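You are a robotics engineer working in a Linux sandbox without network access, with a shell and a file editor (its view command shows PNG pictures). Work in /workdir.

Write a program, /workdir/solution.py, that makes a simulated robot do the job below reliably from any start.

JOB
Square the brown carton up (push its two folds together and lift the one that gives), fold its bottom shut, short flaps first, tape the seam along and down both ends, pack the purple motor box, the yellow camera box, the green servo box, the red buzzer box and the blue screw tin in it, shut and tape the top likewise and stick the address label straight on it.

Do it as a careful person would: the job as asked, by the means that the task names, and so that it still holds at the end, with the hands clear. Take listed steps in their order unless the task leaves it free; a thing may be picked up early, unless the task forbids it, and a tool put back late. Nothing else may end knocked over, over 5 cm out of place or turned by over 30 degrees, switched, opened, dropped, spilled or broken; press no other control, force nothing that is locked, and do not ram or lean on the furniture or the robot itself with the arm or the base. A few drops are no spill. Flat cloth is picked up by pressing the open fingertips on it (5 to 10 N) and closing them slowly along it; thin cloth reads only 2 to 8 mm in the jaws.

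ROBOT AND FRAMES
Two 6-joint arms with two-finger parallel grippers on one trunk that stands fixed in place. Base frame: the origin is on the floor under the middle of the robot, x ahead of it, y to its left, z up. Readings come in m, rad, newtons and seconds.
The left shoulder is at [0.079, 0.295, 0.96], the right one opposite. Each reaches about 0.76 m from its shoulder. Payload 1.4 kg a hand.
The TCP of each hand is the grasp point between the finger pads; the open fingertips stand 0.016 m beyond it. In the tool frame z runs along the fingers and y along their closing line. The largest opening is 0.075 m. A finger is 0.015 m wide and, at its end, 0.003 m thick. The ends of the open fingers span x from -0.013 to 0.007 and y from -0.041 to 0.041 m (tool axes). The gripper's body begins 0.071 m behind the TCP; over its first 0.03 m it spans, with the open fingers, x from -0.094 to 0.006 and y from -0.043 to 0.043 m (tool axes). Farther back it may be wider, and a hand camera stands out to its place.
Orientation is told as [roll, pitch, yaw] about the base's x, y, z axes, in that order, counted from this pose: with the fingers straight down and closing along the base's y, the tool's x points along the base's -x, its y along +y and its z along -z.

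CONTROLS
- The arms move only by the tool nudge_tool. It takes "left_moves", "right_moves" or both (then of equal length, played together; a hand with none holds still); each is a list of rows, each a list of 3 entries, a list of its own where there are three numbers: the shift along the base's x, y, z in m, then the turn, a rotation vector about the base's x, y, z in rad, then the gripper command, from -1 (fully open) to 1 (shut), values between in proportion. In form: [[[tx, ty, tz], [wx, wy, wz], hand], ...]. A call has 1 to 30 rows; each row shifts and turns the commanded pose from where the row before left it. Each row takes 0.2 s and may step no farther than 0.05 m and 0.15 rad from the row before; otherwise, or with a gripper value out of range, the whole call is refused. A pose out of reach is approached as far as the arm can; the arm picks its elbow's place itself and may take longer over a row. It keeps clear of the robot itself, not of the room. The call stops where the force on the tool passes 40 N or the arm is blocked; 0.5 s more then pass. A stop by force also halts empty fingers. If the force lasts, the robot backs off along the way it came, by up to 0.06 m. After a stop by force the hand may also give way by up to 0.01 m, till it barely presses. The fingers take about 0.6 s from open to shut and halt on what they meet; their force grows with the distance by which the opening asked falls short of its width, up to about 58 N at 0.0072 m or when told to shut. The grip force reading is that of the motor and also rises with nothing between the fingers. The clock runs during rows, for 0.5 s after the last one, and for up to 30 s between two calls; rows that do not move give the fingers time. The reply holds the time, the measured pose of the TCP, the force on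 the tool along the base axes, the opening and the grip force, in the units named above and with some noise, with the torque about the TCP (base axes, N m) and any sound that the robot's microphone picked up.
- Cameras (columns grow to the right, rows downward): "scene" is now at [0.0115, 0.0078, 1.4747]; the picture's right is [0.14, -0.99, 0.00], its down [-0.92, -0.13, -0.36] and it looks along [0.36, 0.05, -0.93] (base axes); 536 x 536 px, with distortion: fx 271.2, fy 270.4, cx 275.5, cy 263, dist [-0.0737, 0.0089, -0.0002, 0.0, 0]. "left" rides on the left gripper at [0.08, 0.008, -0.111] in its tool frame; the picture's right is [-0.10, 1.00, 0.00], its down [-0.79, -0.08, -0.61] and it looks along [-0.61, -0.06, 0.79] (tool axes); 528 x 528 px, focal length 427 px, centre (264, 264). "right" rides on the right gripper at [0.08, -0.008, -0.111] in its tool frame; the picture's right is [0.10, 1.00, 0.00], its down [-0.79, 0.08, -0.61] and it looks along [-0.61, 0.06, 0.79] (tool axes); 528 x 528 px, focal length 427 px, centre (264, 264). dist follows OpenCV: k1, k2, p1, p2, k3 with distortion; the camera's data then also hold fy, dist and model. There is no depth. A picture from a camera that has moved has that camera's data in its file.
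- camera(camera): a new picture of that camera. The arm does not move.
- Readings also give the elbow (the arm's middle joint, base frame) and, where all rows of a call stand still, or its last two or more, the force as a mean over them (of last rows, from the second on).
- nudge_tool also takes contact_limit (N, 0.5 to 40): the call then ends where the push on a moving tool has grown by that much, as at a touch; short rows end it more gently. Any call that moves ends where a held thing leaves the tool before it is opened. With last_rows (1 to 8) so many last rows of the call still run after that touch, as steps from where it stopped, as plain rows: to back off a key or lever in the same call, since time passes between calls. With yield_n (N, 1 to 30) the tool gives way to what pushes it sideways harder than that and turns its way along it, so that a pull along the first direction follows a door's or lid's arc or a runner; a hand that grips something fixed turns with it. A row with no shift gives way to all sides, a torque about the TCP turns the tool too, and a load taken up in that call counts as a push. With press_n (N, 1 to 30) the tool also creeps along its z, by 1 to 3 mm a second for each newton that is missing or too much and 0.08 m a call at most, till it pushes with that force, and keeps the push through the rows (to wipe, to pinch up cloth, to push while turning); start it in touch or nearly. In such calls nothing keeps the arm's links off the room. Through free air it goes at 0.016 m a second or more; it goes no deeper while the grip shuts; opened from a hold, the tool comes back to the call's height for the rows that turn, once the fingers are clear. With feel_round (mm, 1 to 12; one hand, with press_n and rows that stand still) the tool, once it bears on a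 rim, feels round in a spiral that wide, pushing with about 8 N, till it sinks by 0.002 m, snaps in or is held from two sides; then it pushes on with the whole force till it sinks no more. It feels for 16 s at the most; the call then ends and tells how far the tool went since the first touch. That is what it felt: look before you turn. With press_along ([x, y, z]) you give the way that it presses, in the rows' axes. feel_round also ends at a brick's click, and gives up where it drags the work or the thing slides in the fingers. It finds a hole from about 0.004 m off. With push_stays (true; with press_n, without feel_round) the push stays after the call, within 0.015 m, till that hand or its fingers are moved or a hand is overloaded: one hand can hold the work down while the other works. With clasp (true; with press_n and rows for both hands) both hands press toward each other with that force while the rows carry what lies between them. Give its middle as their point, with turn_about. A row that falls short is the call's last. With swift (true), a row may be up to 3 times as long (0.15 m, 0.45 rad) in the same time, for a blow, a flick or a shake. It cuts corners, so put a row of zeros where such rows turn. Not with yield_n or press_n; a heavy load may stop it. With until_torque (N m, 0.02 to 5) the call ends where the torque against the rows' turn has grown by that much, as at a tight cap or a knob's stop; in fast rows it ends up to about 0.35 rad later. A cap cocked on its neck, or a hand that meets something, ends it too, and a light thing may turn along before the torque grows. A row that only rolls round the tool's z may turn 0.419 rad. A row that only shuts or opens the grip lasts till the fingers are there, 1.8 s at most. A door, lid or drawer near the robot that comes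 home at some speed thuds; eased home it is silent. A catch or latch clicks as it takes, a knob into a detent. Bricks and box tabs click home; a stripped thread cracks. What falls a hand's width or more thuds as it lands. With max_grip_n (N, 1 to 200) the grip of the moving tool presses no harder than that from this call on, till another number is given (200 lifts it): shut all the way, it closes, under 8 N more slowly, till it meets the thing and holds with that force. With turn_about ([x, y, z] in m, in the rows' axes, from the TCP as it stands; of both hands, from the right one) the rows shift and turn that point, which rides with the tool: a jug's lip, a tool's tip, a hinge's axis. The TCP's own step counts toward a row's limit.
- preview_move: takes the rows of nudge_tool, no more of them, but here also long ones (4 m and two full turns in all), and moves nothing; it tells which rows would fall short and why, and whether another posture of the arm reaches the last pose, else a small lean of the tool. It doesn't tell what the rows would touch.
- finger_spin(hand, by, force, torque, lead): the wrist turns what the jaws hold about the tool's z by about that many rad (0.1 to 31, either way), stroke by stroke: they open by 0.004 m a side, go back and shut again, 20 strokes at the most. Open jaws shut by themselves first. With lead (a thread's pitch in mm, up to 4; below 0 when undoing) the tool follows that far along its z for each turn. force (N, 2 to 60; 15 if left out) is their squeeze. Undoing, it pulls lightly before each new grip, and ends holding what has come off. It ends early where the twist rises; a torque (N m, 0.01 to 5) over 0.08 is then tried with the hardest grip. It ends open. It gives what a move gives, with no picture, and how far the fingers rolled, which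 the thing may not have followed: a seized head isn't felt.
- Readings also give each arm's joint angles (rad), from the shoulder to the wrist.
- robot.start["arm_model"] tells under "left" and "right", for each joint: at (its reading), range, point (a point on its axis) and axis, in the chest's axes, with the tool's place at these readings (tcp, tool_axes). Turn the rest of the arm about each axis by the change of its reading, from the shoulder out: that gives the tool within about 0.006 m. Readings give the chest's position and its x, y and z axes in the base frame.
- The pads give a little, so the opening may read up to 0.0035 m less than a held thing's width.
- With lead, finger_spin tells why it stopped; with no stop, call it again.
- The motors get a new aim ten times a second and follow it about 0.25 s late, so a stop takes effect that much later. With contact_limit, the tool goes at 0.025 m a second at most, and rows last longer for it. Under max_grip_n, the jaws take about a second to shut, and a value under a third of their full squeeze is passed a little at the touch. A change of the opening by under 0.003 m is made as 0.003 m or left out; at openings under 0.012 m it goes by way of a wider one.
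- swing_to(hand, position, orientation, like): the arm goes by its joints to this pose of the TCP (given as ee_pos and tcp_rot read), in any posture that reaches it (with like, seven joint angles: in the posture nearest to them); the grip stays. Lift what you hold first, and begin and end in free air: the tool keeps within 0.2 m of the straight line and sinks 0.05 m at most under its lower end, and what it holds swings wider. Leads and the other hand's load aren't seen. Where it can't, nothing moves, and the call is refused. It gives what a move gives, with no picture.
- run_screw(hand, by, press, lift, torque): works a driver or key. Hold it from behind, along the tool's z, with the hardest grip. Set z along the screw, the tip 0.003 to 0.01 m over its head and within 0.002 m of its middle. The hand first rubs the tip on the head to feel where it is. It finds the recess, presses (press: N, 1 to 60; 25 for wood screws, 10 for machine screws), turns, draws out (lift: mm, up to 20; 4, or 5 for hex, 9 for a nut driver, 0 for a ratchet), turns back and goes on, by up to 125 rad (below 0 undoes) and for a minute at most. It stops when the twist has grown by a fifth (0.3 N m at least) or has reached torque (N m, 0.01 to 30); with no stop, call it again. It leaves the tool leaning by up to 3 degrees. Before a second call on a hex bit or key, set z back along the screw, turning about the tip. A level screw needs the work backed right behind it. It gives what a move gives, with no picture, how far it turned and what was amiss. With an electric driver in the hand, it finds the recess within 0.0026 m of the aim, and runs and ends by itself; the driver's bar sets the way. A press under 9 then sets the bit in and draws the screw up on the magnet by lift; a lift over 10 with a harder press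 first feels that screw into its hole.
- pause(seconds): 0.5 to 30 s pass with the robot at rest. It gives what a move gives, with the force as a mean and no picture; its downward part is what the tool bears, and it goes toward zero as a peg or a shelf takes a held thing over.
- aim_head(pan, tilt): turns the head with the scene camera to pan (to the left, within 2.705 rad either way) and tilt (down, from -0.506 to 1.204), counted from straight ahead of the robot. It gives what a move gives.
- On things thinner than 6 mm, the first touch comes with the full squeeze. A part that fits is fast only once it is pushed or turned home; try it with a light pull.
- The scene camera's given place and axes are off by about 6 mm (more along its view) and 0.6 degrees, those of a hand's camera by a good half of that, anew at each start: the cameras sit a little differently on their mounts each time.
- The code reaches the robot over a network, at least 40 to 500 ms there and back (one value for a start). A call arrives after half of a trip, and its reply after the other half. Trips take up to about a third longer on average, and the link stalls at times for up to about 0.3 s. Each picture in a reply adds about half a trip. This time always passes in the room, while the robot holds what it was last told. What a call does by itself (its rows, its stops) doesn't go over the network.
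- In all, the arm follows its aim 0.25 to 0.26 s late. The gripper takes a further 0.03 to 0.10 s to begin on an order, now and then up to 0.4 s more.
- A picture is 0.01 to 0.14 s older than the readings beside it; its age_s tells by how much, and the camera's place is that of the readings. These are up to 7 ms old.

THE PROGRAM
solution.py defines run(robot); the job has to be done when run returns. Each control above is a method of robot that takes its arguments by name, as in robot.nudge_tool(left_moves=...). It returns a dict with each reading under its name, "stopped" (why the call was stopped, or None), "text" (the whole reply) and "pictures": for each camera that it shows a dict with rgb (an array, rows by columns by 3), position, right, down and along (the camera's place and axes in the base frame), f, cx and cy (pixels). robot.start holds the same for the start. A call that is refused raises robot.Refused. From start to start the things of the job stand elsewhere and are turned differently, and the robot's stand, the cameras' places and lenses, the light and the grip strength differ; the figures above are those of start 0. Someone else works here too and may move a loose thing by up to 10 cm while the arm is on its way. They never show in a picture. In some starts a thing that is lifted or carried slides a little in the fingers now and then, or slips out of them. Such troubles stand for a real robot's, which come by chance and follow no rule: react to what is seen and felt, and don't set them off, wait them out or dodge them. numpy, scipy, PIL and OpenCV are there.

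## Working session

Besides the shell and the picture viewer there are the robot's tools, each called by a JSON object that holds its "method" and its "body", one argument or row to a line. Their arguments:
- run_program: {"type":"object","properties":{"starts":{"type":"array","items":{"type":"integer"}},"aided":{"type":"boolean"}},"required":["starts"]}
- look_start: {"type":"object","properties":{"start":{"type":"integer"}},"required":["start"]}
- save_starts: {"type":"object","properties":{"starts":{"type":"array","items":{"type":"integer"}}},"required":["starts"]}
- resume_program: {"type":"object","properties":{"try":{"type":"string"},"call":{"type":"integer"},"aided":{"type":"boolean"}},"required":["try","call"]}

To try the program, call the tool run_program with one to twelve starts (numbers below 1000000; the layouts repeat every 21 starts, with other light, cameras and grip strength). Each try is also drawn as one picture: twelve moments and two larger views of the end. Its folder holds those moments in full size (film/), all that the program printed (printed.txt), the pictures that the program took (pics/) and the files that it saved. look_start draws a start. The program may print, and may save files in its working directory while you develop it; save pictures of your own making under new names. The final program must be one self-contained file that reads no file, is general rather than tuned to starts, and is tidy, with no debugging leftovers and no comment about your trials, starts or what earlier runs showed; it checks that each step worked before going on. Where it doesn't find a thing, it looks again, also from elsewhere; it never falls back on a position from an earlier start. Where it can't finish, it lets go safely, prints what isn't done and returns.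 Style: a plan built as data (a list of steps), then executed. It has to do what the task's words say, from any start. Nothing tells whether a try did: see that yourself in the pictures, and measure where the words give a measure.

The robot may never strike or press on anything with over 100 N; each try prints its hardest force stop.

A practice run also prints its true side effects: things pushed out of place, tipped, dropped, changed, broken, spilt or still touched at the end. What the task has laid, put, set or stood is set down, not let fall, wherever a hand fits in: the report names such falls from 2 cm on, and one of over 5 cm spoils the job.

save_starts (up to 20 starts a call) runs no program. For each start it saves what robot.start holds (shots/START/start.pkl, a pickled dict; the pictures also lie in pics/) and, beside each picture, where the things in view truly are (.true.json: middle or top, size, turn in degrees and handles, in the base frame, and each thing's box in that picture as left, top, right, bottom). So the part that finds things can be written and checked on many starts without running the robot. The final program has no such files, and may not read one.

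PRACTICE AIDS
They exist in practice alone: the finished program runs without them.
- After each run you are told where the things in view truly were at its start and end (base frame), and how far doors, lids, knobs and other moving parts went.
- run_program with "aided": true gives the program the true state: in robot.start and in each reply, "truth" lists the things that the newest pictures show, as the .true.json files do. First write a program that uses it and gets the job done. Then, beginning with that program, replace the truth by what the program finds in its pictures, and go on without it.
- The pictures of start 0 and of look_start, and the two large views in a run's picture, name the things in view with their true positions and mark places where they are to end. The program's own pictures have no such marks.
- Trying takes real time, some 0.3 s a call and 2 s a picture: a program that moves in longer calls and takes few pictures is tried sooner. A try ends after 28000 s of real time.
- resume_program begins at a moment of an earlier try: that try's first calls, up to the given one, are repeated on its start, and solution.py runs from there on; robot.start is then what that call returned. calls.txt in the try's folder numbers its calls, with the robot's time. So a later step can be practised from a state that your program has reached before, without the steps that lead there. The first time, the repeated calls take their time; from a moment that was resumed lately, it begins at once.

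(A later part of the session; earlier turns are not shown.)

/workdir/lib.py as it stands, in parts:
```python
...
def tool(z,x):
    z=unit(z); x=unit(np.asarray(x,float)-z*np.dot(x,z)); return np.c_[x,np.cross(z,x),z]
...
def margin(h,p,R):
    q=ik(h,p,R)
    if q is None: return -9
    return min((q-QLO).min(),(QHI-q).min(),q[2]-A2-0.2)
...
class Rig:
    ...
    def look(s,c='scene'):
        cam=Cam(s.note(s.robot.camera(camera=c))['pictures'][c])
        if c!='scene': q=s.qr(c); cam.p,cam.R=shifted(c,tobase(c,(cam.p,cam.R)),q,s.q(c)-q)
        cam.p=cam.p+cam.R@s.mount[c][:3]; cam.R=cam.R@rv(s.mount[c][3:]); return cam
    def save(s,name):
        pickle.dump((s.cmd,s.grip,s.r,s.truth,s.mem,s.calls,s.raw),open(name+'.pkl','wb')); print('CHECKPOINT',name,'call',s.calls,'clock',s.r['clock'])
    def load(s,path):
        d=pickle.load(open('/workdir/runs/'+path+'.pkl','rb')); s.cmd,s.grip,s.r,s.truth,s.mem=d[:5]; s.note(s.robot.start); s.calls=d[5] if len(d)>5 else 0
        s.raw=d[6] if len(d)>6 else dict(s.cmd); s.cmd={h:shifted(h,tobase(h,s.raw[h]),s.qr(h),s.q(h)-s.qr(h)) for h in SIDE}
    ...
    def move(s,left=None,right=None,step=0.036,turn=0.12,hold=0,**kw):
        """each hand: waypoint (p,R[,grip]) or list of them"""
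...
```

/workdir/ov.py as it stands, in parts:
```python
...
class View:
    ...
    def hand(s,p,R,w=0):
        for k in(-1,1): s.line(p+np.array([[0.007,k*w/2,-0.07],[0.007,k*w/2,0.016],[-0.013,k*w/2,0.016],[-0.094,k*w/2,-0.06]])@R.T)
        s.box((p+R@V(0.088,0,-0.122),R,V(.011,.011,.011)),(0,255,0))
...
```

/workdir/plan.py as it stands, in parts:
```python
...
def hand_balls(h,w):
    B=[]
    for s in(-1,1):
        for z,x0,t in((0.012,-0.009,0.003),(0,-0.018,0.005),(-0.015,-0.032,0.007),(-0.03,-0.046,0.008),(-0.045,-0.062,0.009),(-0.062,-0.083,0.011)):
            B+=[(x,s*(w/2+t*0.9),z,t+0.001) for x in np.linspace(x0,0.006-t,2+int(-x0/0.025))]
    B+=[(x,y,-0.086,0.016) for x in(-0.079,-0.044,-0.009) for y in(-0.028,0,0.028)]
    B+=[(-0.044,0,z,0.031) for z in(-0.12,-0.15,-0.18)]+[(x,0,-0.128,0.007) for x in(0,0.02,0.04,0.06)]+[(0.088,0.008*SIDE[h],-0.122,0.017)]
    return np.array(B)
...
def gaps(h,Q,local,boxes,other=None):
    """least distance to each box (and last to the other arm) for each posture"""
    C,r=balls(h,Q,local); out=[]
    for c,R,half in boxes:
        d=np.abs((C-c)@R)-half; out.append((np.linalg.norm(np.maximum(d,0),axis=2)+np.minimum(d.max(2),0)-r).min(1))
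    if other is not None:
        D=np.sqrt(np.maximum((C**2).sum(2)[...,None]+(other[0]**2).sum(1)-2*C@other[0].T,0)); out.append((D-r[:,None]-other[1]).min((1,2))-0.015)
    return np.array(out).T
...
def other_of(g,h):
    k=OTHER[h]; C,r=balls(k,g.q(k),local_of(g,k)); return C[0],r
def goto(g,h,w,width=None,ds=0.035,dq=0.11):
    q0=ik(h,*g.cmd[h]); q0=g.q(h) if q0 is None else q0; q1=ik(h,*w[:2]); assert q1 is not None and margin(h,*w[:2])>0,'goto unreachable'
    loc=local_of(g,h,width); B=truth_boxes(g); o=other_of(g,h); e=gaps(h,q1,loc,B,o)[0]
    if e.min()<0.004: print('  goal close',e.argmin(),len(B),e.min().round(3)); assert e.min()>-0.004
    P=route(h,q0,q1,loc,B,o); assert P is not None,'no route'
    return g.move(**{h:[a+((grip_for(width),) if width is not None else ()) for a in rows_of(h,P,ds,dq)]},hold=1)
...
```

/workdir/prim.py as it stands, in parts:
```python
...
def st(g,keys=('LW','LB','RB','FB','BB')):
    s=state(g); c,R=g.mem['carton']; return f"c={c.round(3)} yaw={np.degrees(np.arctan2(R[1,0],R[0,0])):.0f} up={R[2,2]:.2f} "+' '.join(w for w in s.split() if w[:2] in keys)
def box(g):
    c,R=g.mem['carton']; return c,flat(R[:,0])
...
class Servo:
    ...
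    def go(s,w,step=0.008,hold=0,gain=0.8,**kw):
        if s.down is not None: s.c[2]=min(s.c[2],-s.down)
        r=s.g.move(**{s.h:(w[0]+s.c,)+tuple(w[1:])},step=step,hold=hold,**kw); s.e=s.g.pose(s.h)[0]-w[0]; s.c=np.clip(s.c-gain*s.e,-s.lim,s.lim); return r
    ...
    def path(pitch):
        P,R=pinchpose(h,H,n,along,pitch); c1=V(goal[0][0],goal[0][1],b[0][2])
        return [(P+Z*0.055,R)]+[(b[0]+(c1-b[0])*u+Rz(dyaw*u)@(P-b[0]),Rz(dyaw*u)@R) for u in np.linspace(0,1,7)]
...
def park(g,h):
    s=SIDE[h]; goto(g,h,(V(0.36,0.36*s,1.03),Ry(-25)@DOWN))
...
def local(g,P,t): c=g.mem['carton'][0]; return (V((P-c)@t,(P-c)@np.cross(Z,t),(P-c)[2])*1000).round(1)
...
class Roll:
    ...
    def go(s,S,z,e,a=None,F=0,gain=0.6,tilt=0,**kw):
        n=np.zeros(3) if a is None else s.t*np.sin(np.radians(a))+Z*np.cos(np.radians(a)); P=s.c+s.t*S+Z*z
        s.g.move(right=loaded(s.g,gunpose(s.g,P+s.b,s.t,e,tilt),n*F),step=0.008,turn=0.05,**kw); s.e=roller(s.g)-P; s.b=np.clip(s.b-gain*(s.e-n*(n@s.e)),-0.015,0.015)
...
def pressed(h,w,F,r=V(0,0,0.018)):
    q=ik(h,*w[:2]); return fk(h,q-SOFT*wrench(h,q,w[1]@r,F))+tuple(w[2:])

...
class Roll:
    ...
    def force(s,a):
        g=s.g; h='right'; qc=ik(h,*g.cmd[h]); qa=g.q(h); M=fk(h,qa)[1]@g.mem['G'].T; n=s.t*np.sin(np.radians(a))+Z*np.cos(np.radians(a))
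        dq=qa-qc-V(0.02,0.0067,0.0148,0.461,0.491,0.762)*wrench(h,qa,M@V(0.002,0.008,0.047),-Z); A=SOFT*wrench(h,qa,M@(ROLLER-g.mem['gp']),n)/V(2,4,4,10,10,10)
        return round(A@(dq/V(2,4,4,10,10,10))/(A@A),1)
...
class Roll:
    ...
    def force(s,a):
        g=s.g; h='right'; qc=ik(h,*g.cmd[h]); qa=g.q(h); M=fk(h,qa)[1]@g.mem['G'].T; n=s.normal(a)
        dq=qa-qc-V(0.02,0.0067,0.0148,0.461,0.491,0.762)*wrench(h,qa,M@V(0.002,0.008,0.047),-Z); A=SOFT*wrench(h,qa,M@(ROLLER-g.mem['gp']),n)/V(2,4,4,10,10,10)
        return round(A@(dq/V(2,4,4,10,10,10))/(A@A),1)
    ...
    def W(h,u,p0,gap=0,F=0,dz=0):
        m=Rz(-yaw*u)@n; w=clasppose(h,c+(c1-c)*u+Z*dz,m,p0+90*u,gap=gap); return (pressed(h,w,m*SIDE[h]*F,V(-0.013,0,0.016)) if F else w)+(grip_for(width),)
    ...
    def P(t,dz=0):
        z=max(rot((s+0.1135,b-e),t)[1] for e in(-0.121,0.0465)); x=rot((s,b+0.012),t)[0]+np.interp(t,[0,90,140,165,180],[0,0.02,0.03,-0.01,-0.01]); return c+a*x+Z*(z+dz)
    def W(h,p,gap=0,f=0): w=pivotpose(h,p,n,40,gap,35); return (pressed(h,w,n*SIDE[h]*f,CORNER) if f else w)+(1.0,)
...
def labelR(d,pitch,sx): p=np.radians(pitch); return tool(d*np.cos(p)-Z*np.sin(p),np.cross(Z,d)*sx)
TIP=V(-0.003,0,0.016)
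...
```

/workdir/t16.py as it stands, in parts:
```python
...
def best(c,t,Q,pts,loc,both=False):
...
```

```bash
cd /workdir; sed -n 200,250p prim.py; python3 see.py 082 4 400 0:9
```

```text
        n=s.normal(a); P=s.c+s.t*S+Z*z; M=gunR(s.t,e)
        s.g.move(right=loaded(s.g,gunpose(s.g,P+s.b-s.bend(M,n*F),s.t,e),n*F),left=left,step=step,turn=0.05,**kw)
        s.F=s.force(a) if F else 0; s.at=roller(s.g)+s.bend(M,n*s.F); s.e=s.at-P; dn=n*(n@s.e)*(F>0); s.b=np.clip(s.b-gain*(s.e-dn),-0.015,0.015)
        if F>=3: s.c=s.c+0.7*dn; assert np.linalg.norm(s.e)<0.016,('lost',s.e)
    def force(s,a):
        g=s.g; h='right'; qc=ik(h,*g.cmd[h]); qa=g.q(h); M=fk(h,qa)[1]@g.mem['G'].T; n=s.normal(a)
        dq=qa-qc-V(0.02,0.0067,0.0148,0.461,0.491,0.762)*wrench(h,qa,M@V(0.002,0.008,0.047),-Z); A=SOFT*wrench(h,qa,M@(ROLLER-g.mem['gp']),n)/V(2,4,4,10,10,10)
        return round(A@(dq/V(2,4,4,10,10,10))/(A@A),1)
def park_gun(g):
    h='right'; regun(g); Rg=Rz(73); c=V(0.48,-0.325,0.769)-Rg@V(0.036,0.008,0); w=(c+Rg@g.mem['gp'],Rg@g.mem['G'])
    goto(g,h,(w[0]+Z*0.09,w[1])); s=Servo(g,h); s.go(loaded(g,(w[0]+Z*0.03,w[1])),step=0.02); s.go(loaded(g,(w[0]+Z*0.002,w[1])),step=0.01,hold=1); g.hand(h,0.06); drop_gun(g)
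    g.move(right=(g.cmd[h][0]+Z*0.12,None)); g.look(); print(g.truth['red tape gun'])
def clasppose(h,P,n,pitch,beta=52,gap=0):
    m=n*SIDE[h]; b=np.radians(beta); R=rv(-n*np.radians(pitch))@tool(-Z*np.cos(b)-m*np.sin(b),-Z)
    return at(P+m*(0.078+gap),R,V(-0.013,0,0.016))
def roll_over(g,x1,z1,width,lift,F=5):
    state(g); c,R=g.mem['carton']; n=flat(R[:,1]); n=n*np.sign(n[1]); yaw=np.degrees(np.arctan2(-n[0],n[1])); c1=V(x1,0.02,z1)
    def W(h,u,p0,gap=0,F=0,dz=0):
        m=Rz(-yaw*u)@n; w=clasppose(h,c+(c1-c)*u+Z*dz,m,p0+90*u,gap=gap); return (pressed(h,w,m*SIDE[h]*F,V(-0.013,0,0.016)) if F else w)+(grip_for(width),)
    ms={p0:min(margin(h,*W(h,u,p0,dz=d)[:2]) for h in SIDE for u,d in((0,0),(0,lift),(.5,lift),(1,lift/2),(1,0))) for p0 in range(-45,0,5)}; p0=max(ms,key=ms.get); print('p0',p0,ms[p0])
    for h in SIDE: goto(g,h,W(h,0,p0,0.03),width)
    S={h:Servo(g,h) for h in SIDE}; both(g,S,{h:W(h,0,p0,0.008) for h in SIDE})
    def go(L,**kw): g.move(**{h:[(lambda w:(w[0]+S[h].c*0.5,)+w[1:])(W(h,u,p0,gap,f,dz)) for u,gap,f,dz in L] for h in SIDE},**kw)
    def info(t): print(t,*[g.force(h) for h in SIDE],state(g)[:75])
    go([(0,0,F,0)],step=0.006,hold=1); info('clasp')
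    go([(0,0,F,0.02)]+[(u,0,F,0.02+(lift-0.02)*np.sin(np.pi*u)) for u in np.linspace(0.1,0.5,5)],step=0.015,turn=0.08); info('half')
    go([(u,0,F,0.02+(lift-0.02)*np.sin(np.pi*u)) for u in np.linspace(0.6,1,5)],step=0.015,turn=0.08); info('turned')
    go([(1,0,F,0)],step=0.006,hold=1); info('down'); go([(1,0.03,0,0)],step=0.008); info('free')
CORNER=V(0.006,0,0.016)
def pivotpose(h,P,n,pitch,gap=0,beta=40):
    m=n*SIDE[h]; a=np.cross(n,Z); R=tool(-Z-m*np.tan(np.radians(beta))+a*np.tan(np.radians(pitch)),-a)
    return at(P+m*(0.078+0.002+gap),R,CORNER)
def theta(g,n): c,R=g.mem['carton']; return np.degrees(np.arctan2(R[:,2]@np.cross(n,Z),-R[2,2]))
def flip(g,F=7,s=0.04,b=-0.088):
    state(g); c,R=g.mem['carton']; n=flat(R[:,1]); n=n*np.sign(n[1]); a=np.cross(n,Z); c=c*V(1,1,0)+Z*TABLE
    def rot(p,t): t=np.radians(t); return V(p[0]*np.cos(t)-p[1]*np.sin(t),p[0]*np.sin(t)+p[1]*np.cos(t))
    def P(t,dz=0):
        z=max(rot((s+0.1135,b-e),t)[1] for e in(-0.121,0.0465)); x=rot((s,b+0.012),t)[0]+np.interp(t,[0,90,140,165,180],[0,0.02,0.03,-0.01,-0.01]); return c+a*x+Z*(z+dz)
    def W(h,p,gap=0,f=0): w=pivotpose(h,p,n,40,gap,35); return (pressed(h,w,n*SIDE[h]*f,CORNER) if f else w)+(1.0,)
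    for h in SIDE: goto(g,h,W(h,P(0)+Z*0.02,0.025),0)
    S={h:Servo(g,h) for h in SIDE}; both(g,S,{h:W(h,P(0),0.008) for h in SIDE})
    def go(L,**kw): g.move(**{h:[(lambda w:(w[0]+S[h].c*0.5,)+w[1:])(W(h,*l)) for l in L] for h in SIDE},**kw)
    def info(t):
        state(g); c1,R1=g.mem['carton']; print(t,'theta %.0f'%theta(g,n),c1.round(3),*[(R1.T@(g.pose(h)[0]+g.pose(h)[1]@CORNER-c1)*1000).round() for h in SIDE])
    go([(P(0),0,F)],step=0.006,hold=1); info('clasp')
    for T in((5,10),(20,30,40,50),(60,70,80,90),(100,110,120,131)): go([(P(t),0,F) for t in T],step=0.012); info(T[-1])
    go([(P(140,0.008),0,F),(P(150,0.015),0,F)],step=0.012,hold=2); info('hang')
    for T in((155,160,165),(170,175,180)): go([(P(t),0,F) for t in T],step=0.008); info(T[-1])
    go([(P(180),0.03,0)],step=0.008); info('free')
def drag(g,goal,sides=(X,-X,Y,-Y),hands=SIDE):
    b=box(g); dyaw=(np.degrees(np.arctan2(np.cross(b[1],goal[1])[2],b[1]@goal[1]))+90)%180-90; c1=V(goal[0][0],goal[0][1],b[0][2]); best=(-9,)
/workdir/runs/082_start4 9 pics
```

View /workdir/v/a.png

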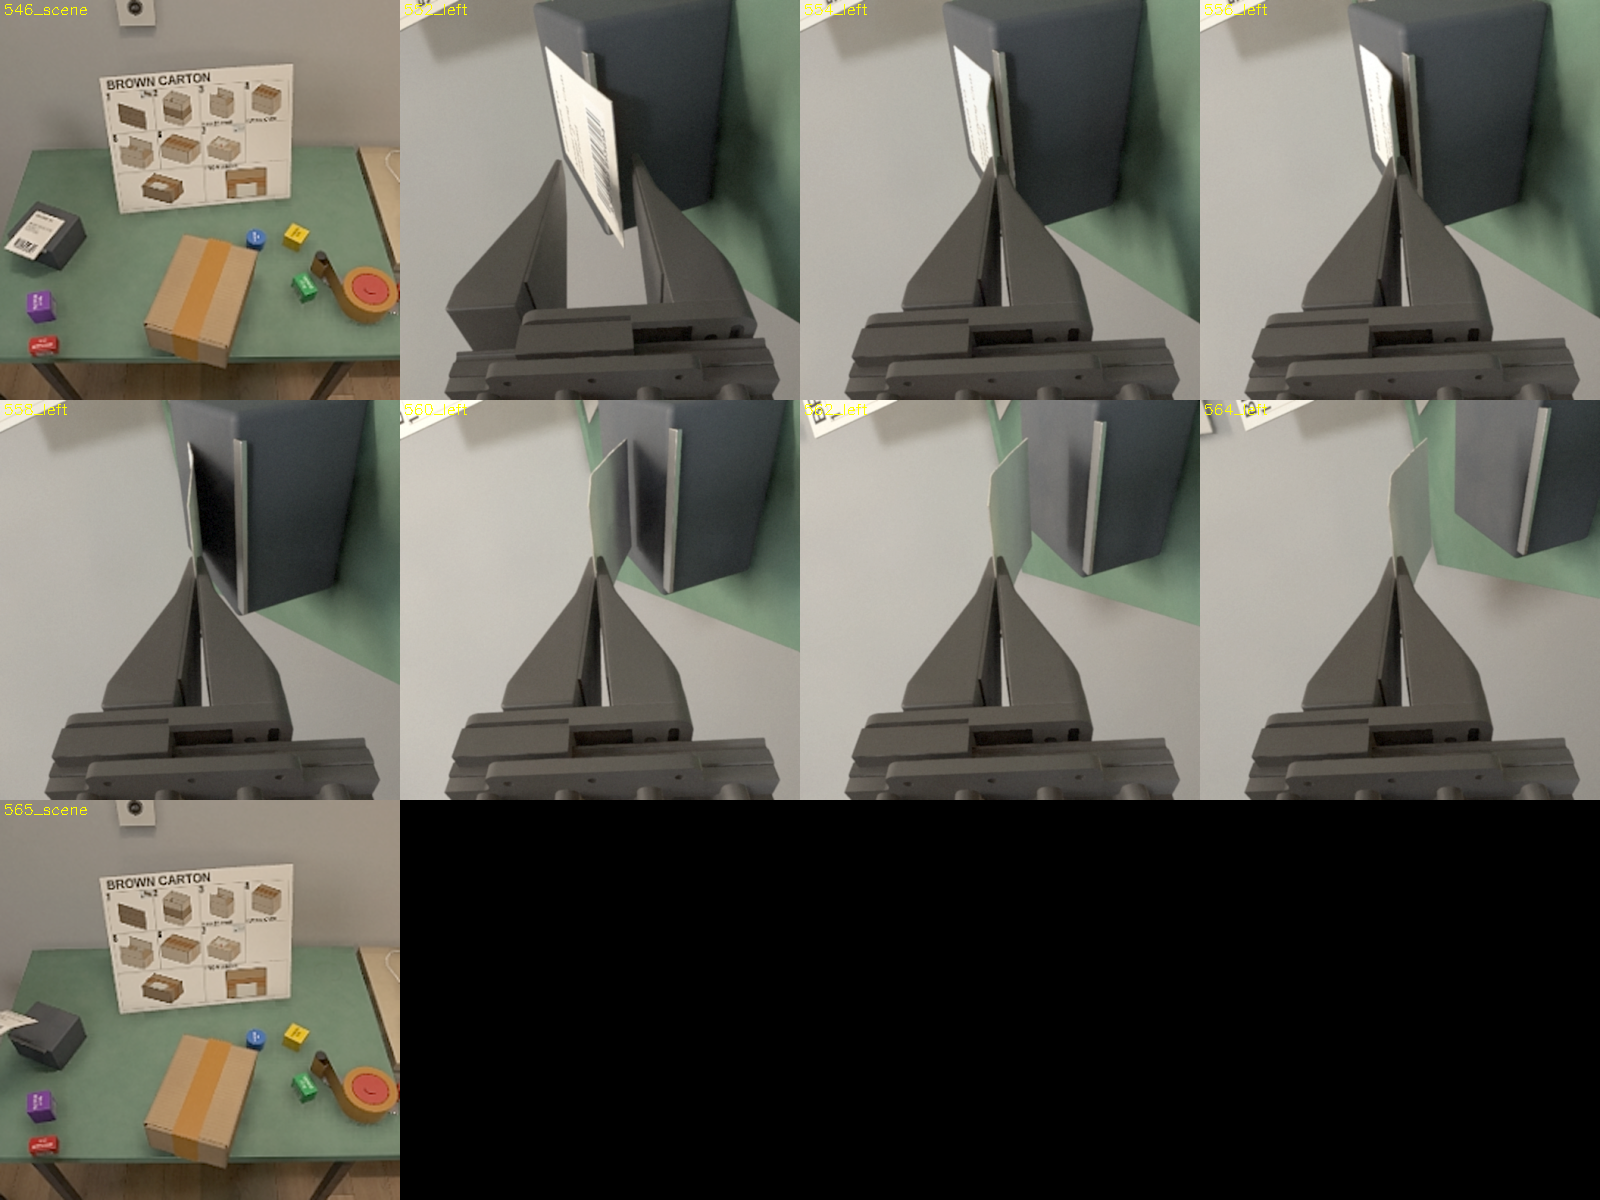

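```bash
cd /workdir; ls runs/053_start4/pics/*.png | head -40; python3 - <<'E'
import json
d=json.load(open('shots/4/pics/000_scene.true.json'))
for t in d['things']:
    if 'label' in t['name'] or 'carton' in t['name'] and 'flap' not in t['name']: print(t)
print([k for k in d])
E
python3 see.py 053 3 520 2:8
```

```text
runs/053_start4/pics/000_left.png
runs/053_start4/pics/000_right.png
runs/053_start4/pics/000_scene.png
runs/053_start4/pics/004_scene.png
runs/053_start4/pics/007_left.png
runs/053_start4/pics/011_left.png
runs/053_start4/pics/015_left.png
runs/053_start4/pics/019_left.png
runs/053_start4/pics/021_left.png
runs/053_start4/pics/023_left.png
runs/053_start4/pics/027_left.png
runs/053_start4/pics/032_left.png
runs/053_start4/pics/036_left.png
runs/053_start4/pics/039_left.png
runs/053_start4/pics/042_left.png
runs/053_start4/pics/044_left.png
runs/053_start4/pics/048_left.png
runs/053_start4/pics/051_left.png
runs/053_start4/pics/055_left.png
runs/053_start4/pics/058_left.png
runs/053_start4/pics/061_left.png
runs/053_start4/pics/063_left.png
runs/053_start4/pics/068_left.png
runs/053_start4/pics/073_left.png
runs/053_start4/pics/077_left.png
runs/053_start4/pics/081_left.png
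runs/053_start4/pics/083_left.png
runs/053_start4/pics/085_left.png
runs/053_start4/pics/089_left.png
runs/053_start4/pics/092_left.png
runs/053_start4/pics/096_left.png
runs/053_start4/pics/099_left.png
runs/053_start4/pics/101_left.png
runs/053_start4/pics/104_left.png
runs/053_start4/pics/107_left.png
runs/053_start4/pics/111_left.png
runs/053_start4/pics/116_left.png
runs/053_start4/pics/121_left.png
runs/053_start4/pics/123_left.png
runs/053_start4/pics/125_left.png
{'name': 'brown carton', 'centre': [0.453, 0.122, 0.742], 'size': [0.22, 0.091, 0.004], 'yaw': -90.0, 'tilt': 0, 'foot_top_z': [0.74, 0.743]}
{'name': 'brown carton inside', 'top': [0.414, 0.122, 0.818], 'size': [0.208, 0.138], 'yaw': -90.0}
{'name': 'address label', 'centre': [0.608, 0.371, 0.815], 'size': [0.076, 0.114, 0.0], 'yaw': -114.0, 'tilt': 0, 'foot_top_z': [0.814, 0.816]}
{'name': 'brown carton left wall', 'centre': [0.453, 0.157, 0.748], 'moves': 'turns', 'axis': [-1.0, 0.0, 0.0], 'pivot': [0.454, 0.082, 0.749], 'now': 2.0, 'shut_open': [90.0, 0.0], 'box': [235, 270, 285, 296]}
{'name': 'brown carton back wall', 'centre': [0.454, -0.028, 0.751], 'moves': 'turns', 'axis': [-1.0, 0.0, 0.0], 'pivot': [0.455, -0.138, 0.749], 'now': 178.0, 'shut_open': [90.0, 0.0], 'box': [280, 273, 351, 309]}
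['time_s', 'things']
/workdir/runs/053_start4 85 pics
```

View /workdir/v/a.png

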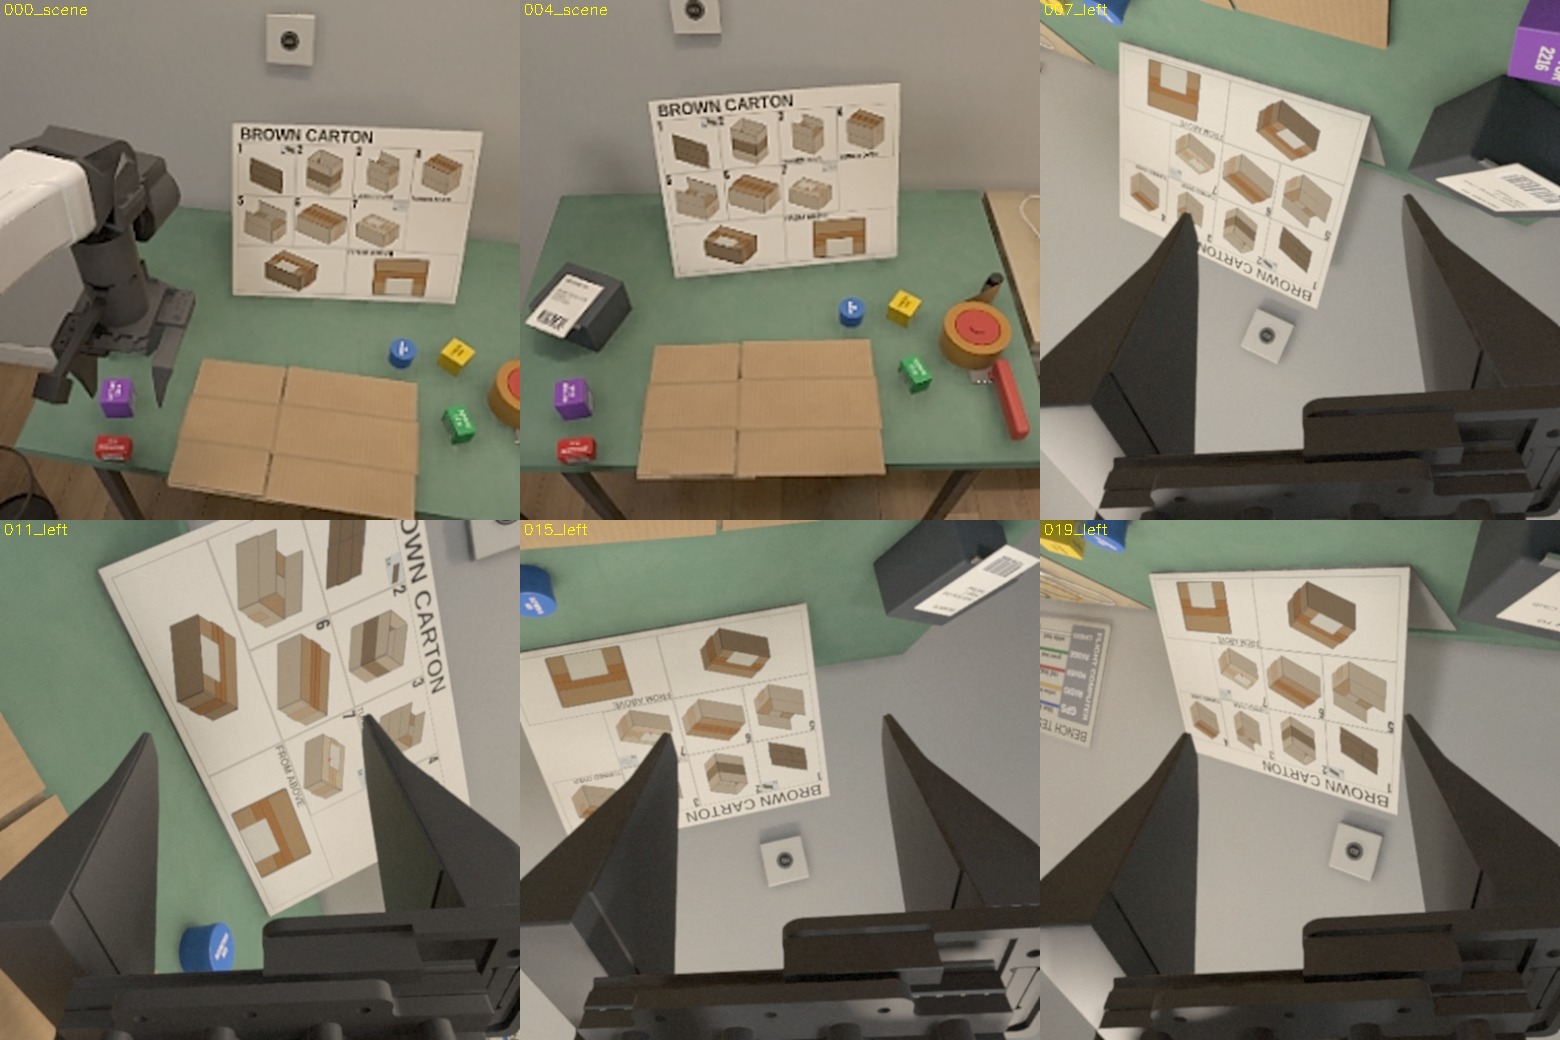

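```bash
cd /workdir; cat > t23.py <<'E'
from prim import *
for c,yaw in ((V(0.461,0.010,0.79),-18),(V(0.45,0.0,0.79),-35),(V(0.50,0.0,0.79),-18),(V(0.42,0.0,0.79),-18),(V(0.42,0.05,0.79),-18)):
  d=Rz(yaw)@X; n=np.cross(Z,d); print(c,yaw)
  for b in(0.033,-0.033):
    print(b,{(p,sx):round(float(min(margin('left',*at(c-d*0.039+n*b+Z*(0.0475+z),labelR(d,p,sx),TIP)) for z in(0.005,0.08))),2) for p in(20,30,40,50) for sx in(1,-1)})
E
python3 t23.py
```

```text
[0.461 0.01  0.79 ] -18
0.033 {(20, 1): 0.4, (20, -1): 0.22, (30, 1): 0.6, (30, -1): 0.33, (40, 1): 0.73, (40, -1): 0.3, (50, 1): 0.88, (50, -1): 0.29}
-0.033 {(20, 1): 0.58, (20, -1): 0.29, (30, 1): 0.79, (30, -1): 0.21, (40, 1): 0.91, (40, -1): 0.16, (50, 1): 1.01, (50, -1): 0.13}
[0.45 0.   0.79] -35
0.033 {(20, 1): 0.24, (20, -1): 0.25, (30, 1): 0.5, (30, -1): 0.5, (40, 1): 0.57, (40, -1): 0.58, (50, 1): 0.57, (50, -1): 0.59}
-0.033 {(20, 1): 0.32, (20, -1): 0.23, (30, 1): 0.57, (30, -1): 0.45, (40, 1): 0.69, (40, -1): 0.44, (50, 1): 0.72, (50, -1): 0.44}
[0.5  0.   0.79] -18
0.033 {(20, 1): 0.47, (20, -1): 0.34, (30, 1): 0.75, (30, -1): 0.36, (40, 1): 0.8, (40, -1): 0.33, (50, 1): 0.83, (50, -1): 0.31}
-0.033 {(20, 1): 0.63, (20, -1): 0.32, (30, 1): 0.85, (30, -1): 0.25, (40, 1): 0.91, (40, -1): 0.21, (50, 1): 0.95, (50, -1): 0.18}
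[0.42 0.   0.79] -18
0.033 {(20, 1): 0.41, (20, -1): 0.17, (30, 1): 0.54, (30, -1): 0.26, (40, 1): 0.66, (40, -1): 0.22, (50, 1): 0.82, (50, -1): 0.2}
-0.033 {(20, 1): 0.63, (20, -1): 0.22, (30, 1): 0.75, (30, -1): 0.13, (40, 1): 0.87, (40, -1): 0.07, (50, 1): 1.02, (50, -1): 0.04}
[0.42 0.05 0.79] -18
0.033 {(20, 1): 0.23, (20, -1): 0.0, (30, 1): 0.36, (30, -1): 0.22, (40, 1): 0.49, (40, -1): 0.33, (50, 1): 0.64, (50, -1): 0.32}
-0.033 {(20, 1): 0.46, (20, -1): 0.18, (30, 1): 0.55, (30, -1): 0.21, (40, 1): 0.67, (40, -1): 0.16, (50, 1): 0.82, (50, -1): 0.14}
```

```bash
cd /workdir; cat >> prim.py <<'E'
def lloc(g,d,cam='scene'):
    g.look(cam); t=g.truth['address label']; c=g.mem['carton'][0]; return f"lab {local(g,np.array(t['centre']),d)} dyaw {(t['yaw']-90-np.degrees(np.arctan2(d[1],d[0]))+90)%180-90:.1f} tilt {t['tilt']} z {((np.array(t['foot_top_z'])-c[2])*1000).round()}"
E
cat > solution.py <<'E'
import sys; sys.path.insert(0,'/workdir')
from prim import *
def run(robot):
    g=Rig(robot); g.load('082_start4/b'); h='left'; print(st(g)); c,d=box(g); d=d*np.sign(d[0]); n=np.cross(Z,d); top=0.0475; b=0.033
    R=labelR(d,22,-1); W=lambda s,z:at(c+d*s+n*b+Z*(top+z),R,TIP)
    del g.truth['address label']; g.mem['load']={h:np.array([(x,y,z,0.02) for x in(-0.02,0.02) for y,z in((0.005,0.04),(0.02,0.09))])}
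    goto(g,h,W(-0.02,0.10)); s=Servo(g,h); s.go(W(-0.02,0.08)); s.go(W(-0.02,0.068)); print(lloc(g,d,h),s.e); g.mem['load']={}
    for z in(0.055,0.04,0.025,0.014,0.007):
        s.go(W(0.057-np.sqrt(0.095**2-z*z),z)); print(z,lloc(g,d,h),s.e)
    g.look(); g.save('a'); k='right'; del g.truth['address label']
    Rk=tool(-Z+n*0.45+d*0.1,d); K=lambda s,l,z=0:at(c+d*s+n*(b+l)+Z*(top+z),Rk,V(-0.003,0,0.018))
    print(margin(k,*K(0.04,0,0.03)),margin(k,*K(-0.05,0.03,0)))
    goto(g,k,K(0.03,0,0.03),0); sk=Servo(g,k); sk.go(K(0.03,0,0.008)); P=lambda s,l,F:pressed(k,(lambda w:(w[0]+sk.c*V(1,1,0),w[1]))(K(s,l)),Z*F)
    g.move(right=P(0.03,0,6),step=0.005,hold=2); print('press',lloc(g,d,h),g.force(k))
    g.move(right=P(0.0,0,6),step=0.008,hold=1); print('wipe',lloc(g,d,h),g.force(k)); g.save('b')
    g.hand(h,0.014); print('open',lloc(g,d,h),g.force(h))
    for a in(0.008,0.016,0.025,0.04): s.go(W(-0.038-a,0.013+a*0.2)); print(a,lloc(g,d,h),g.force(h))
    g.move(left=W(-0.12,0.06)); g.save('c')
    g.move(right=P(-0.05,0,6),step=0.008,hold=1); print('wipe',lloc(g,d,h),g.force(k))
    g.move(right=K(-0.05,0,0.04)); park(g,k); print(lloc(g,d,h),st(g)); g.save('d')
E
```

```text
(no output)
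```

{"method": "resume_program", "body": {
  "try": "082_start4",
  "call": 504,
  "aided": true
}}

```text
start 4: the program crashed; ended at 700 s after 16 calls; force stops 0; side effects: pc label is still touched; picture: runs/083_start4/film.png
truly, at the start (base frame, m): brown carton middle [0.453, 0.122, 0.742], turned -90.0 degrees; purple motor box middle [0.457, 0.342, 0.764], turned 11.0 degrees; brown carton inside top [0.414, 0.122, 0.818], turned -90.0 degrees; yellow camera box middle [0.638, -0.199, 0.758], turned -35.0 degrees; green servo box middle [0.503, -0.2, 0.757], turned -158.0 degrees; red buzzer box middle [0.374, 0.324, 0.753], turned 97.0 degrees; blue screw tin middle [0.631, -0.108, 0.756], turned -2.0 degrees; address label middle [0.608, 0.371, 0.815], turned -114.0 degrees; brown carton left bottom flap middle [0.373, 0.157, 0.748], turned to 0.0 degrees (shut 90.0, open 0.0); brown carton front bottom flap middle [0.37, 0.122, 0.742], turned to 0.0 degrees (shut 90.0, open 0.0); brown carton left wall middle [0.453, 0.157, 0.748], turned to 2.0 degrees (shut 90.0, open 0.0); brown carton left top flap middle [0.533, 0.158, 0.748], turned to 0.0 degrees (shut 90.0, open 0.0); red tape gun middle [0.534, -0.318, 0.769], turned 3.0 degrees; brown carton front top flap middle [0.537, 0.122, 0.742], turned to 0.0 degrees (shut 90.0, open 0.0); brown carton back bottom flap middle [0.37, -0.028, 0.751], turned to 0.0 degrees (shut 90.0, open 0.0); brown carton back wall middle [0.454, -0.028, 0.751], turned to 178.0 degrees (shut 90.0, open 0.0)
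truly, at the end (base frame, m): brown carton middle [0.437, -0.063, 0.787], turned 162.0 degrees; yellow camera box middle [0.638, -0.199, 0.758], turned -35.0 degrees; green servo box middle [0.503, -0.2, 0.757], turned -158.0 degrees; blue screw tin middle [0.631, -0.108, 0.756], turned -2.0 degrees; address label middle [0.472, 0.04, 0.843], turned -107.0 degrees; brown carton right top flap middle [0.39, 0.032, 0.83], turned to 89.9 degrees (shut 90.0, open 0.0); brown carton back top flap middle [0.472, 0.047, 0.833], turned to 90.1 degrees (shut 90.0, open 0.0); brown carton front top flap middle [0.449, -0.027, 0.833], turned to 90.2 degrees (shut 90.0, open 0.0); brown carton right wall middle [0.354, 0.044, 0.788], turned to 89.8 degrees (shut 90.0, open 0.0); brown carton back wall middle [0.483, 0.083, 0.788], turned to 90.2 degrees (shut 90.0, open 0.0); red tape gun middle [0.477, -0.361, 0.769], turned 76.0 degrees; label feeder middle [0.632, 0.36, 0.777], turned -114.0 degrees; leaflet middle [0.851, 0.014, 0.873], turned -83.0 degrees
truly, parts that move: brown carton left bottom flap turns from 90 (shut) to 0 (open) degrees: 0 at the start, 0 to 0 on the way, 0 at the end; brown carton front bottom flap turns from 90 (shut) to 0 (open) degrees: 0 at the start, 0 to 0 on the way, 0 at the end; brown carton left wall turns from 90 (shut) to 0 (open) degrees: 2 at the start, 2 to 2 on the way, 2 at the end; brown carton left top flap turns from 90 (shut) to 0 (open) degrees: 0 at the start, 0 to 0 on the way, 0 at the end; brown carton front top flap turns from 90 (shut) to 0 (open) degrees: 0 at the start, 0 to 90.2 on the way, 90.2 at the end; brown carton back bottom flap turns from 90 (shut) to 0 (open) degrees: 0 at the start, 0 to 0 on the way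, 0 at the end; brown carton back wall turns from 90 (shut) to 0 (open) degrees: 178 at the start, 90.2 to 178 on the way, 90.2 at the end; brown carton right top flap turns from 90 (shut) to 0 (open) degrees: 89.9 at the start, 89.9 to 89.9 on the way, 89.9 at the end
c=[0.461 0.01  0.788] yaw=-18 up=1.00 
lab [ 7.9 32.1 88.4] dyaw -0.2 tilt 38 z [ 56. 121.] [-0.0017  0.0023 -0.0024]
0.055 lab [10.1 31.7 78.4] dyaw -0.2 tilt 37 z [ 47. 110.] [-0.0002 -0.0005 -0.0009]
0.04 lab [ 7.9 32.1 72.4] dyaw -0.2 tilt 28 z [47. 97.] [ 0.0015 -0.0005  0.0017]
0.025 lab [ 3.8 31.8 64.4] dyaw -0.2 tilt 18 z [47. 81.] [ 0.0002 -0.0003  0.0002]
0.014 lab [ 1.6 32.1 58.4] dyaw -0.2 tilt 8 z [47. 69.] [-0.0002  0.0003 -0.0002]
0.007 lab [ 1.6 32.1 55.4] dyaw 0.8 tilt 0 z [47. 63.] [-0.0002 -0.0002  0.0009]
CHECKPOINT a call 520 clock 699.6
-0.06030681303901275 0.13578433331662443
Traceback (most recent call last):
  File "solution.py", line 13, in run
    goto(g,k,K(0.03,0,0.03),0); sk=Servo(g,k); sk.go(K(0.03,0,0.008)); P=lambda s,l,F:pressed(k,(lambda w:(w[0]+sk.c*V(1,1,0),w[1]))(K(s,l)),Z*F)
    ~~~~^^^^^^^^^^^^^^^^^^^^^^
  File "/workdir/plan.py", line 93, in goto
    q0=ik(h,*g.cmd[h]); q0=g.q(h) if q0 is None else q0; q1=ik(h,*w[:2]); assert q1 is not None and margin(h,*w[:2])>0,'goto unreachable'
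                                                                                 ^^^^^^^^^^^^^^^^^^^^^^^^^^^^^^^^^^^^^
AssertionError: goto unreachable
```

```bash
cd /workdir; cat > solution.py <<'E'
import sys; sys.path.insert(0,'/workdir')
from prim import *
def run(robot):
    g=Rig(robot); g.load('083_start4/a'); h='left'; c,d=box(g); d=d*np.sign(d[0]); n=np.cross(Z,d); top=0.0475; b=0.033
    R=labelR(d,22,-1); W=lambda s,z:at(c+d*s+n*b+Z*(top+z),R,TIP); s=Servo(g,h); s.c=g.cmd[h][0]-W(-0.0377,0.007)[0]
    k='right'; g.truth.pop('address label',0); best=(-9,)
    for p in(20,30,40):
      for az in range(0,360,30):
        for sx in(1,-1):
          Rk=tool(-Z+Rz(az)@X*np.tan(np.radians(p)),n*sx); ws=[at(c+d*a+n*b+Z*(top+z),Rk,V(-0.003,0,0.018)) for a,z in((0.04,0.03),(0,0))]
          m=min(margin(k,*w) for w in ws)
          if m>0.15:
            sc=min(gaps(k,[ik(k,*w) for w in ws],hand_balls(k,0),[],other_of(g,k)).min(),0.03)*10+min(m,0.3)-0.003*p
            if sc>best[0]: best=(sc,Rk,p,az,sx,m)
    Rk=best[1]; print(best[0],best[2:]); K=lambda s,l,z=0:at(c+d*s+n*(b+l)+Z*(top+z),Rk,V(-0.003,0,0.018))
    goto(g,k,K(0.03,0,0.03),0); sk=Servo(g,k); sk.go(K(0.03,0,0.008)); P=lambda s,l,F:pressed(k,(lambda w:(w[0]+sk.c*V(1,1,0),w[1]))(K(s,l)),Z*F)
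    g.move(right=P(0.03,0,6),step=0.005,hold=2); print('press',lloc(g,d,h),g.force(k))
    g.move(right=P(0.0,0,6),step=0.008,hold=1); print('wipe',lloc(g,d,h),g.force(k)); g.save('b')
    g.hand(h,0.014); print('open',lloc(g,d,h),g.force(h))
    for a in(0.008,0.016,0.025,0.04): s.go(W(-0.038-a,0.013+a*0.2)); print(a,lloc(g,d,h),g.force(h))
    g.move(left=W(-0.12,0.06)); g.save('c')
    g.move(right=P(-0.05,0,6),step=0.008,hold=1); print('wipe',lloc(g,d,h),g.force(k))
    g.move(right=K(-0.05,0,0.04)); g.truth.pop('address label',0); park(g,k); print(lloc(g,d,h),st(g)); g.save('d')
E
```

```text
(no output)
```

{"method": "resume_program", "body": {
  "try": "083_start4",
  "call": 520,
  "aided": true
}}

```text
start 4: the program ran to its end; ended at 724 s after 23 calls; force stops 0; side effects: none; picture: runs/084_start4/film.png
truly, at the start (base frame, m): brown carton middle [0.453, 0.122, 0.742], turned -90.0 degrees; purple motor box middle [0.457, 0.342, 0.764], turned 11.0 degrees; brown carton inside top [0.414, 0.122, 0.818], turned -90.0 degrees; yellow camera box middle [0.638, -0.199, 0.758], turned -35.0 degrees; green servo box middle [0.503, -0.2, 0.757], turned -158.0 degrees; red buzzer box middle [0.374, 0.324, 0.753], turned 97.0 degrees; blue screw tin middle [0.631, -0.108, 0.756], turned -2.0 degrees; address label middle [0.608, 0.371, 0.815], turned -114.0 degrees; brown carton left bottom flap middle [0.373, 0.157, 0.748], turned to 0.0 degrees (shut 90.0, open 0.0); brown carton front bottom flap middle [0.37, 0.122, 0.742], turned to 0.0 degrees (shut 90.0, open 0.0); brown carton left wall middle [0.453, 0.157, 0.748], turned to 2.0 degrees (shut 90.0, open 0.0); brown carton left top flap middle [0.533, 0.158, 0.748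], turned to 0.0 degrees (shut 90.0, open 0.0); red tape gun middle [0.534, -0.318, 0.769], turned 3.0 degrees; brown carton front top flap middle [0.537, 0.122, 0.742], turned to 0.0 degrees (shut 90.0, open 0.0); brown carton back bottom flap middle [0.37, -0.028, 0.751], turned to 0.0 degrees (shut 90.0, open 0.0); brown carton back wall middle [0.454, -0.028, 0.751], turned to 178.0 degrees (shut 90.0, open 0.0)
truly, at the end (base frame, m): brown carton middle [0.429, -0.059, 0.787], turned 163.0 degrees; purple motor box middle [0.457, 0.342, 0.764], turned 11.0 degrees; yellow camera box middle [0.638, -0.199, 0.758], turned -35.0 degrees; green servo box middle [0.503, -0.2, 0.757], turned -158.0 degrees; red buzzer box middle [0.374, 0.324, 0.753], turned 97.0 degrees; blue screw tin middle [0.631, -0.108, 0.756], turned -2.0 degrees; address label middle [0.461, 0.044, 0.835], turned -107.0 degrees; brown carton right top flap middle [0.381, 0.036, 0.829], turned to 89.9 degrees (shut 90.0, open 0.0); brown carton right wall middle [0.344, 0.047, 0.788], turned to 89.8 degrees (shut 90.0, open 0.0); brown carton back top flap middle [0.462, 0.052, 0.833], turned to 90.0 degrees (shut 90.0, open 0.0); brown carton front top flap middle [0.44, -0.022, 0.833], turned to 90.2 degrees (shut 90.0, open 0.0); brown carton back wall middle [0.473, 0.088, 0.788], turned to 90.2 degrees (shut 90.0, open 0.0); red tape gun middle [0.477, -0.361, 0.769], turned 76.0 degrees; label feeder middle [0.632, 0.36, 0.777], turned -114.0 degrees
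truly, parts that move: brown carton left bottom flap turns from 90 (shut) to 0 (open) degrees: 0 at the start, 0 to 0 on the way, 0 at the end; brown carton front bottom flap turns from 90 (shut) to 0 (open) degrees: 0 at the start, 0 to 0 on the way, 0 at the end; brown carton left wall turns from 90 (shut) to 0 (open) degrees: 2 at the start, 2 to 2 on the way, 2 at the end; brown carton left top flap turns from 90 (shut) to 0 (open) degrees: 0 at the start, 0 to 0 on the way, 0 at the end; brown carton front top flap turns from 90 (shut) to 0 (open) degrees: 0 at the start, 0 to 90.2 on the way, 90.2 at the end; brown carton back bottom flap turns from 90 (shut) to 0 (open) degrees: 0 at the start, 0 to 0 on the way, 0 at the end; brown carton back wall turns from 90 (shut) to 0 (open) degrees: 178 at the start, 90.2 to 178 on the way, 90.2 at the end; brown carton back top flap turns from 90 (shut) to 0 (open) degrees: 90.2 at the start, 90 to 90.2 on the way, 90 at the end
0.3303444941063188 (40, 90, -1, np.float64(0.49747612082319287))
press lab [ 1.6 32.1 55.4] dyaw 0.8 tilt 0 z [47. 63.] [1.3 1.2 1.1]
wipe lab [ 1.6 32.1 55.4] dyaw 0.8 tilt 0 z [47. 62.] [ 7.4  2.4 -1. ]
CHECKPOINT b call 526 clock 708.5
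open lab [ 0.7 31.8 53.4] dyaw 0.8 tilt 0 z [47. 59.] [-1.   0.3 -1.7]
0.008 lab [-6.  32.9 56.4] dyaw 0.8 tilt 4 z [47. 65.] [ 1.7  0.  -3. ]
0.016 lab [-8.2 33.2 51.4] dyaw 0.8 tilt 3 z [47. 55.] [ 1.8  0.4 -3.3]
0.025 lab [-8.2 33.2 47.4] dyaw 0.8 tilt 0 z [47. 48.] [ 2.5  0.1 -5.2]
0.04 lab [-8.2 33.2 47.4] dyaw 0.8 tilt 0 z [47. 48.] [ 2.2 -0.5 -2.3]
CHECKPOINT c call 537 clock 716.0
wipe lab [-10.1  32.6  47.4] dyaw 0.8 tilt 0 z [47. 48.] [ 6.   2.5 -0.6]
lab [-10.1  32.6  47.4] dyaw 0.8 tilt 0 z [47. 48.] c=[0.451 0.015 0.788] yaw=-17 up=1.00 
CHECKPOINT d call 543 clock 723.3
```

```bash
cd /workdir; CROP=200,180,160 python3 see.py 084 4 400 0:12
```

```text
/workdir/runs/084_start4 11 pics
```

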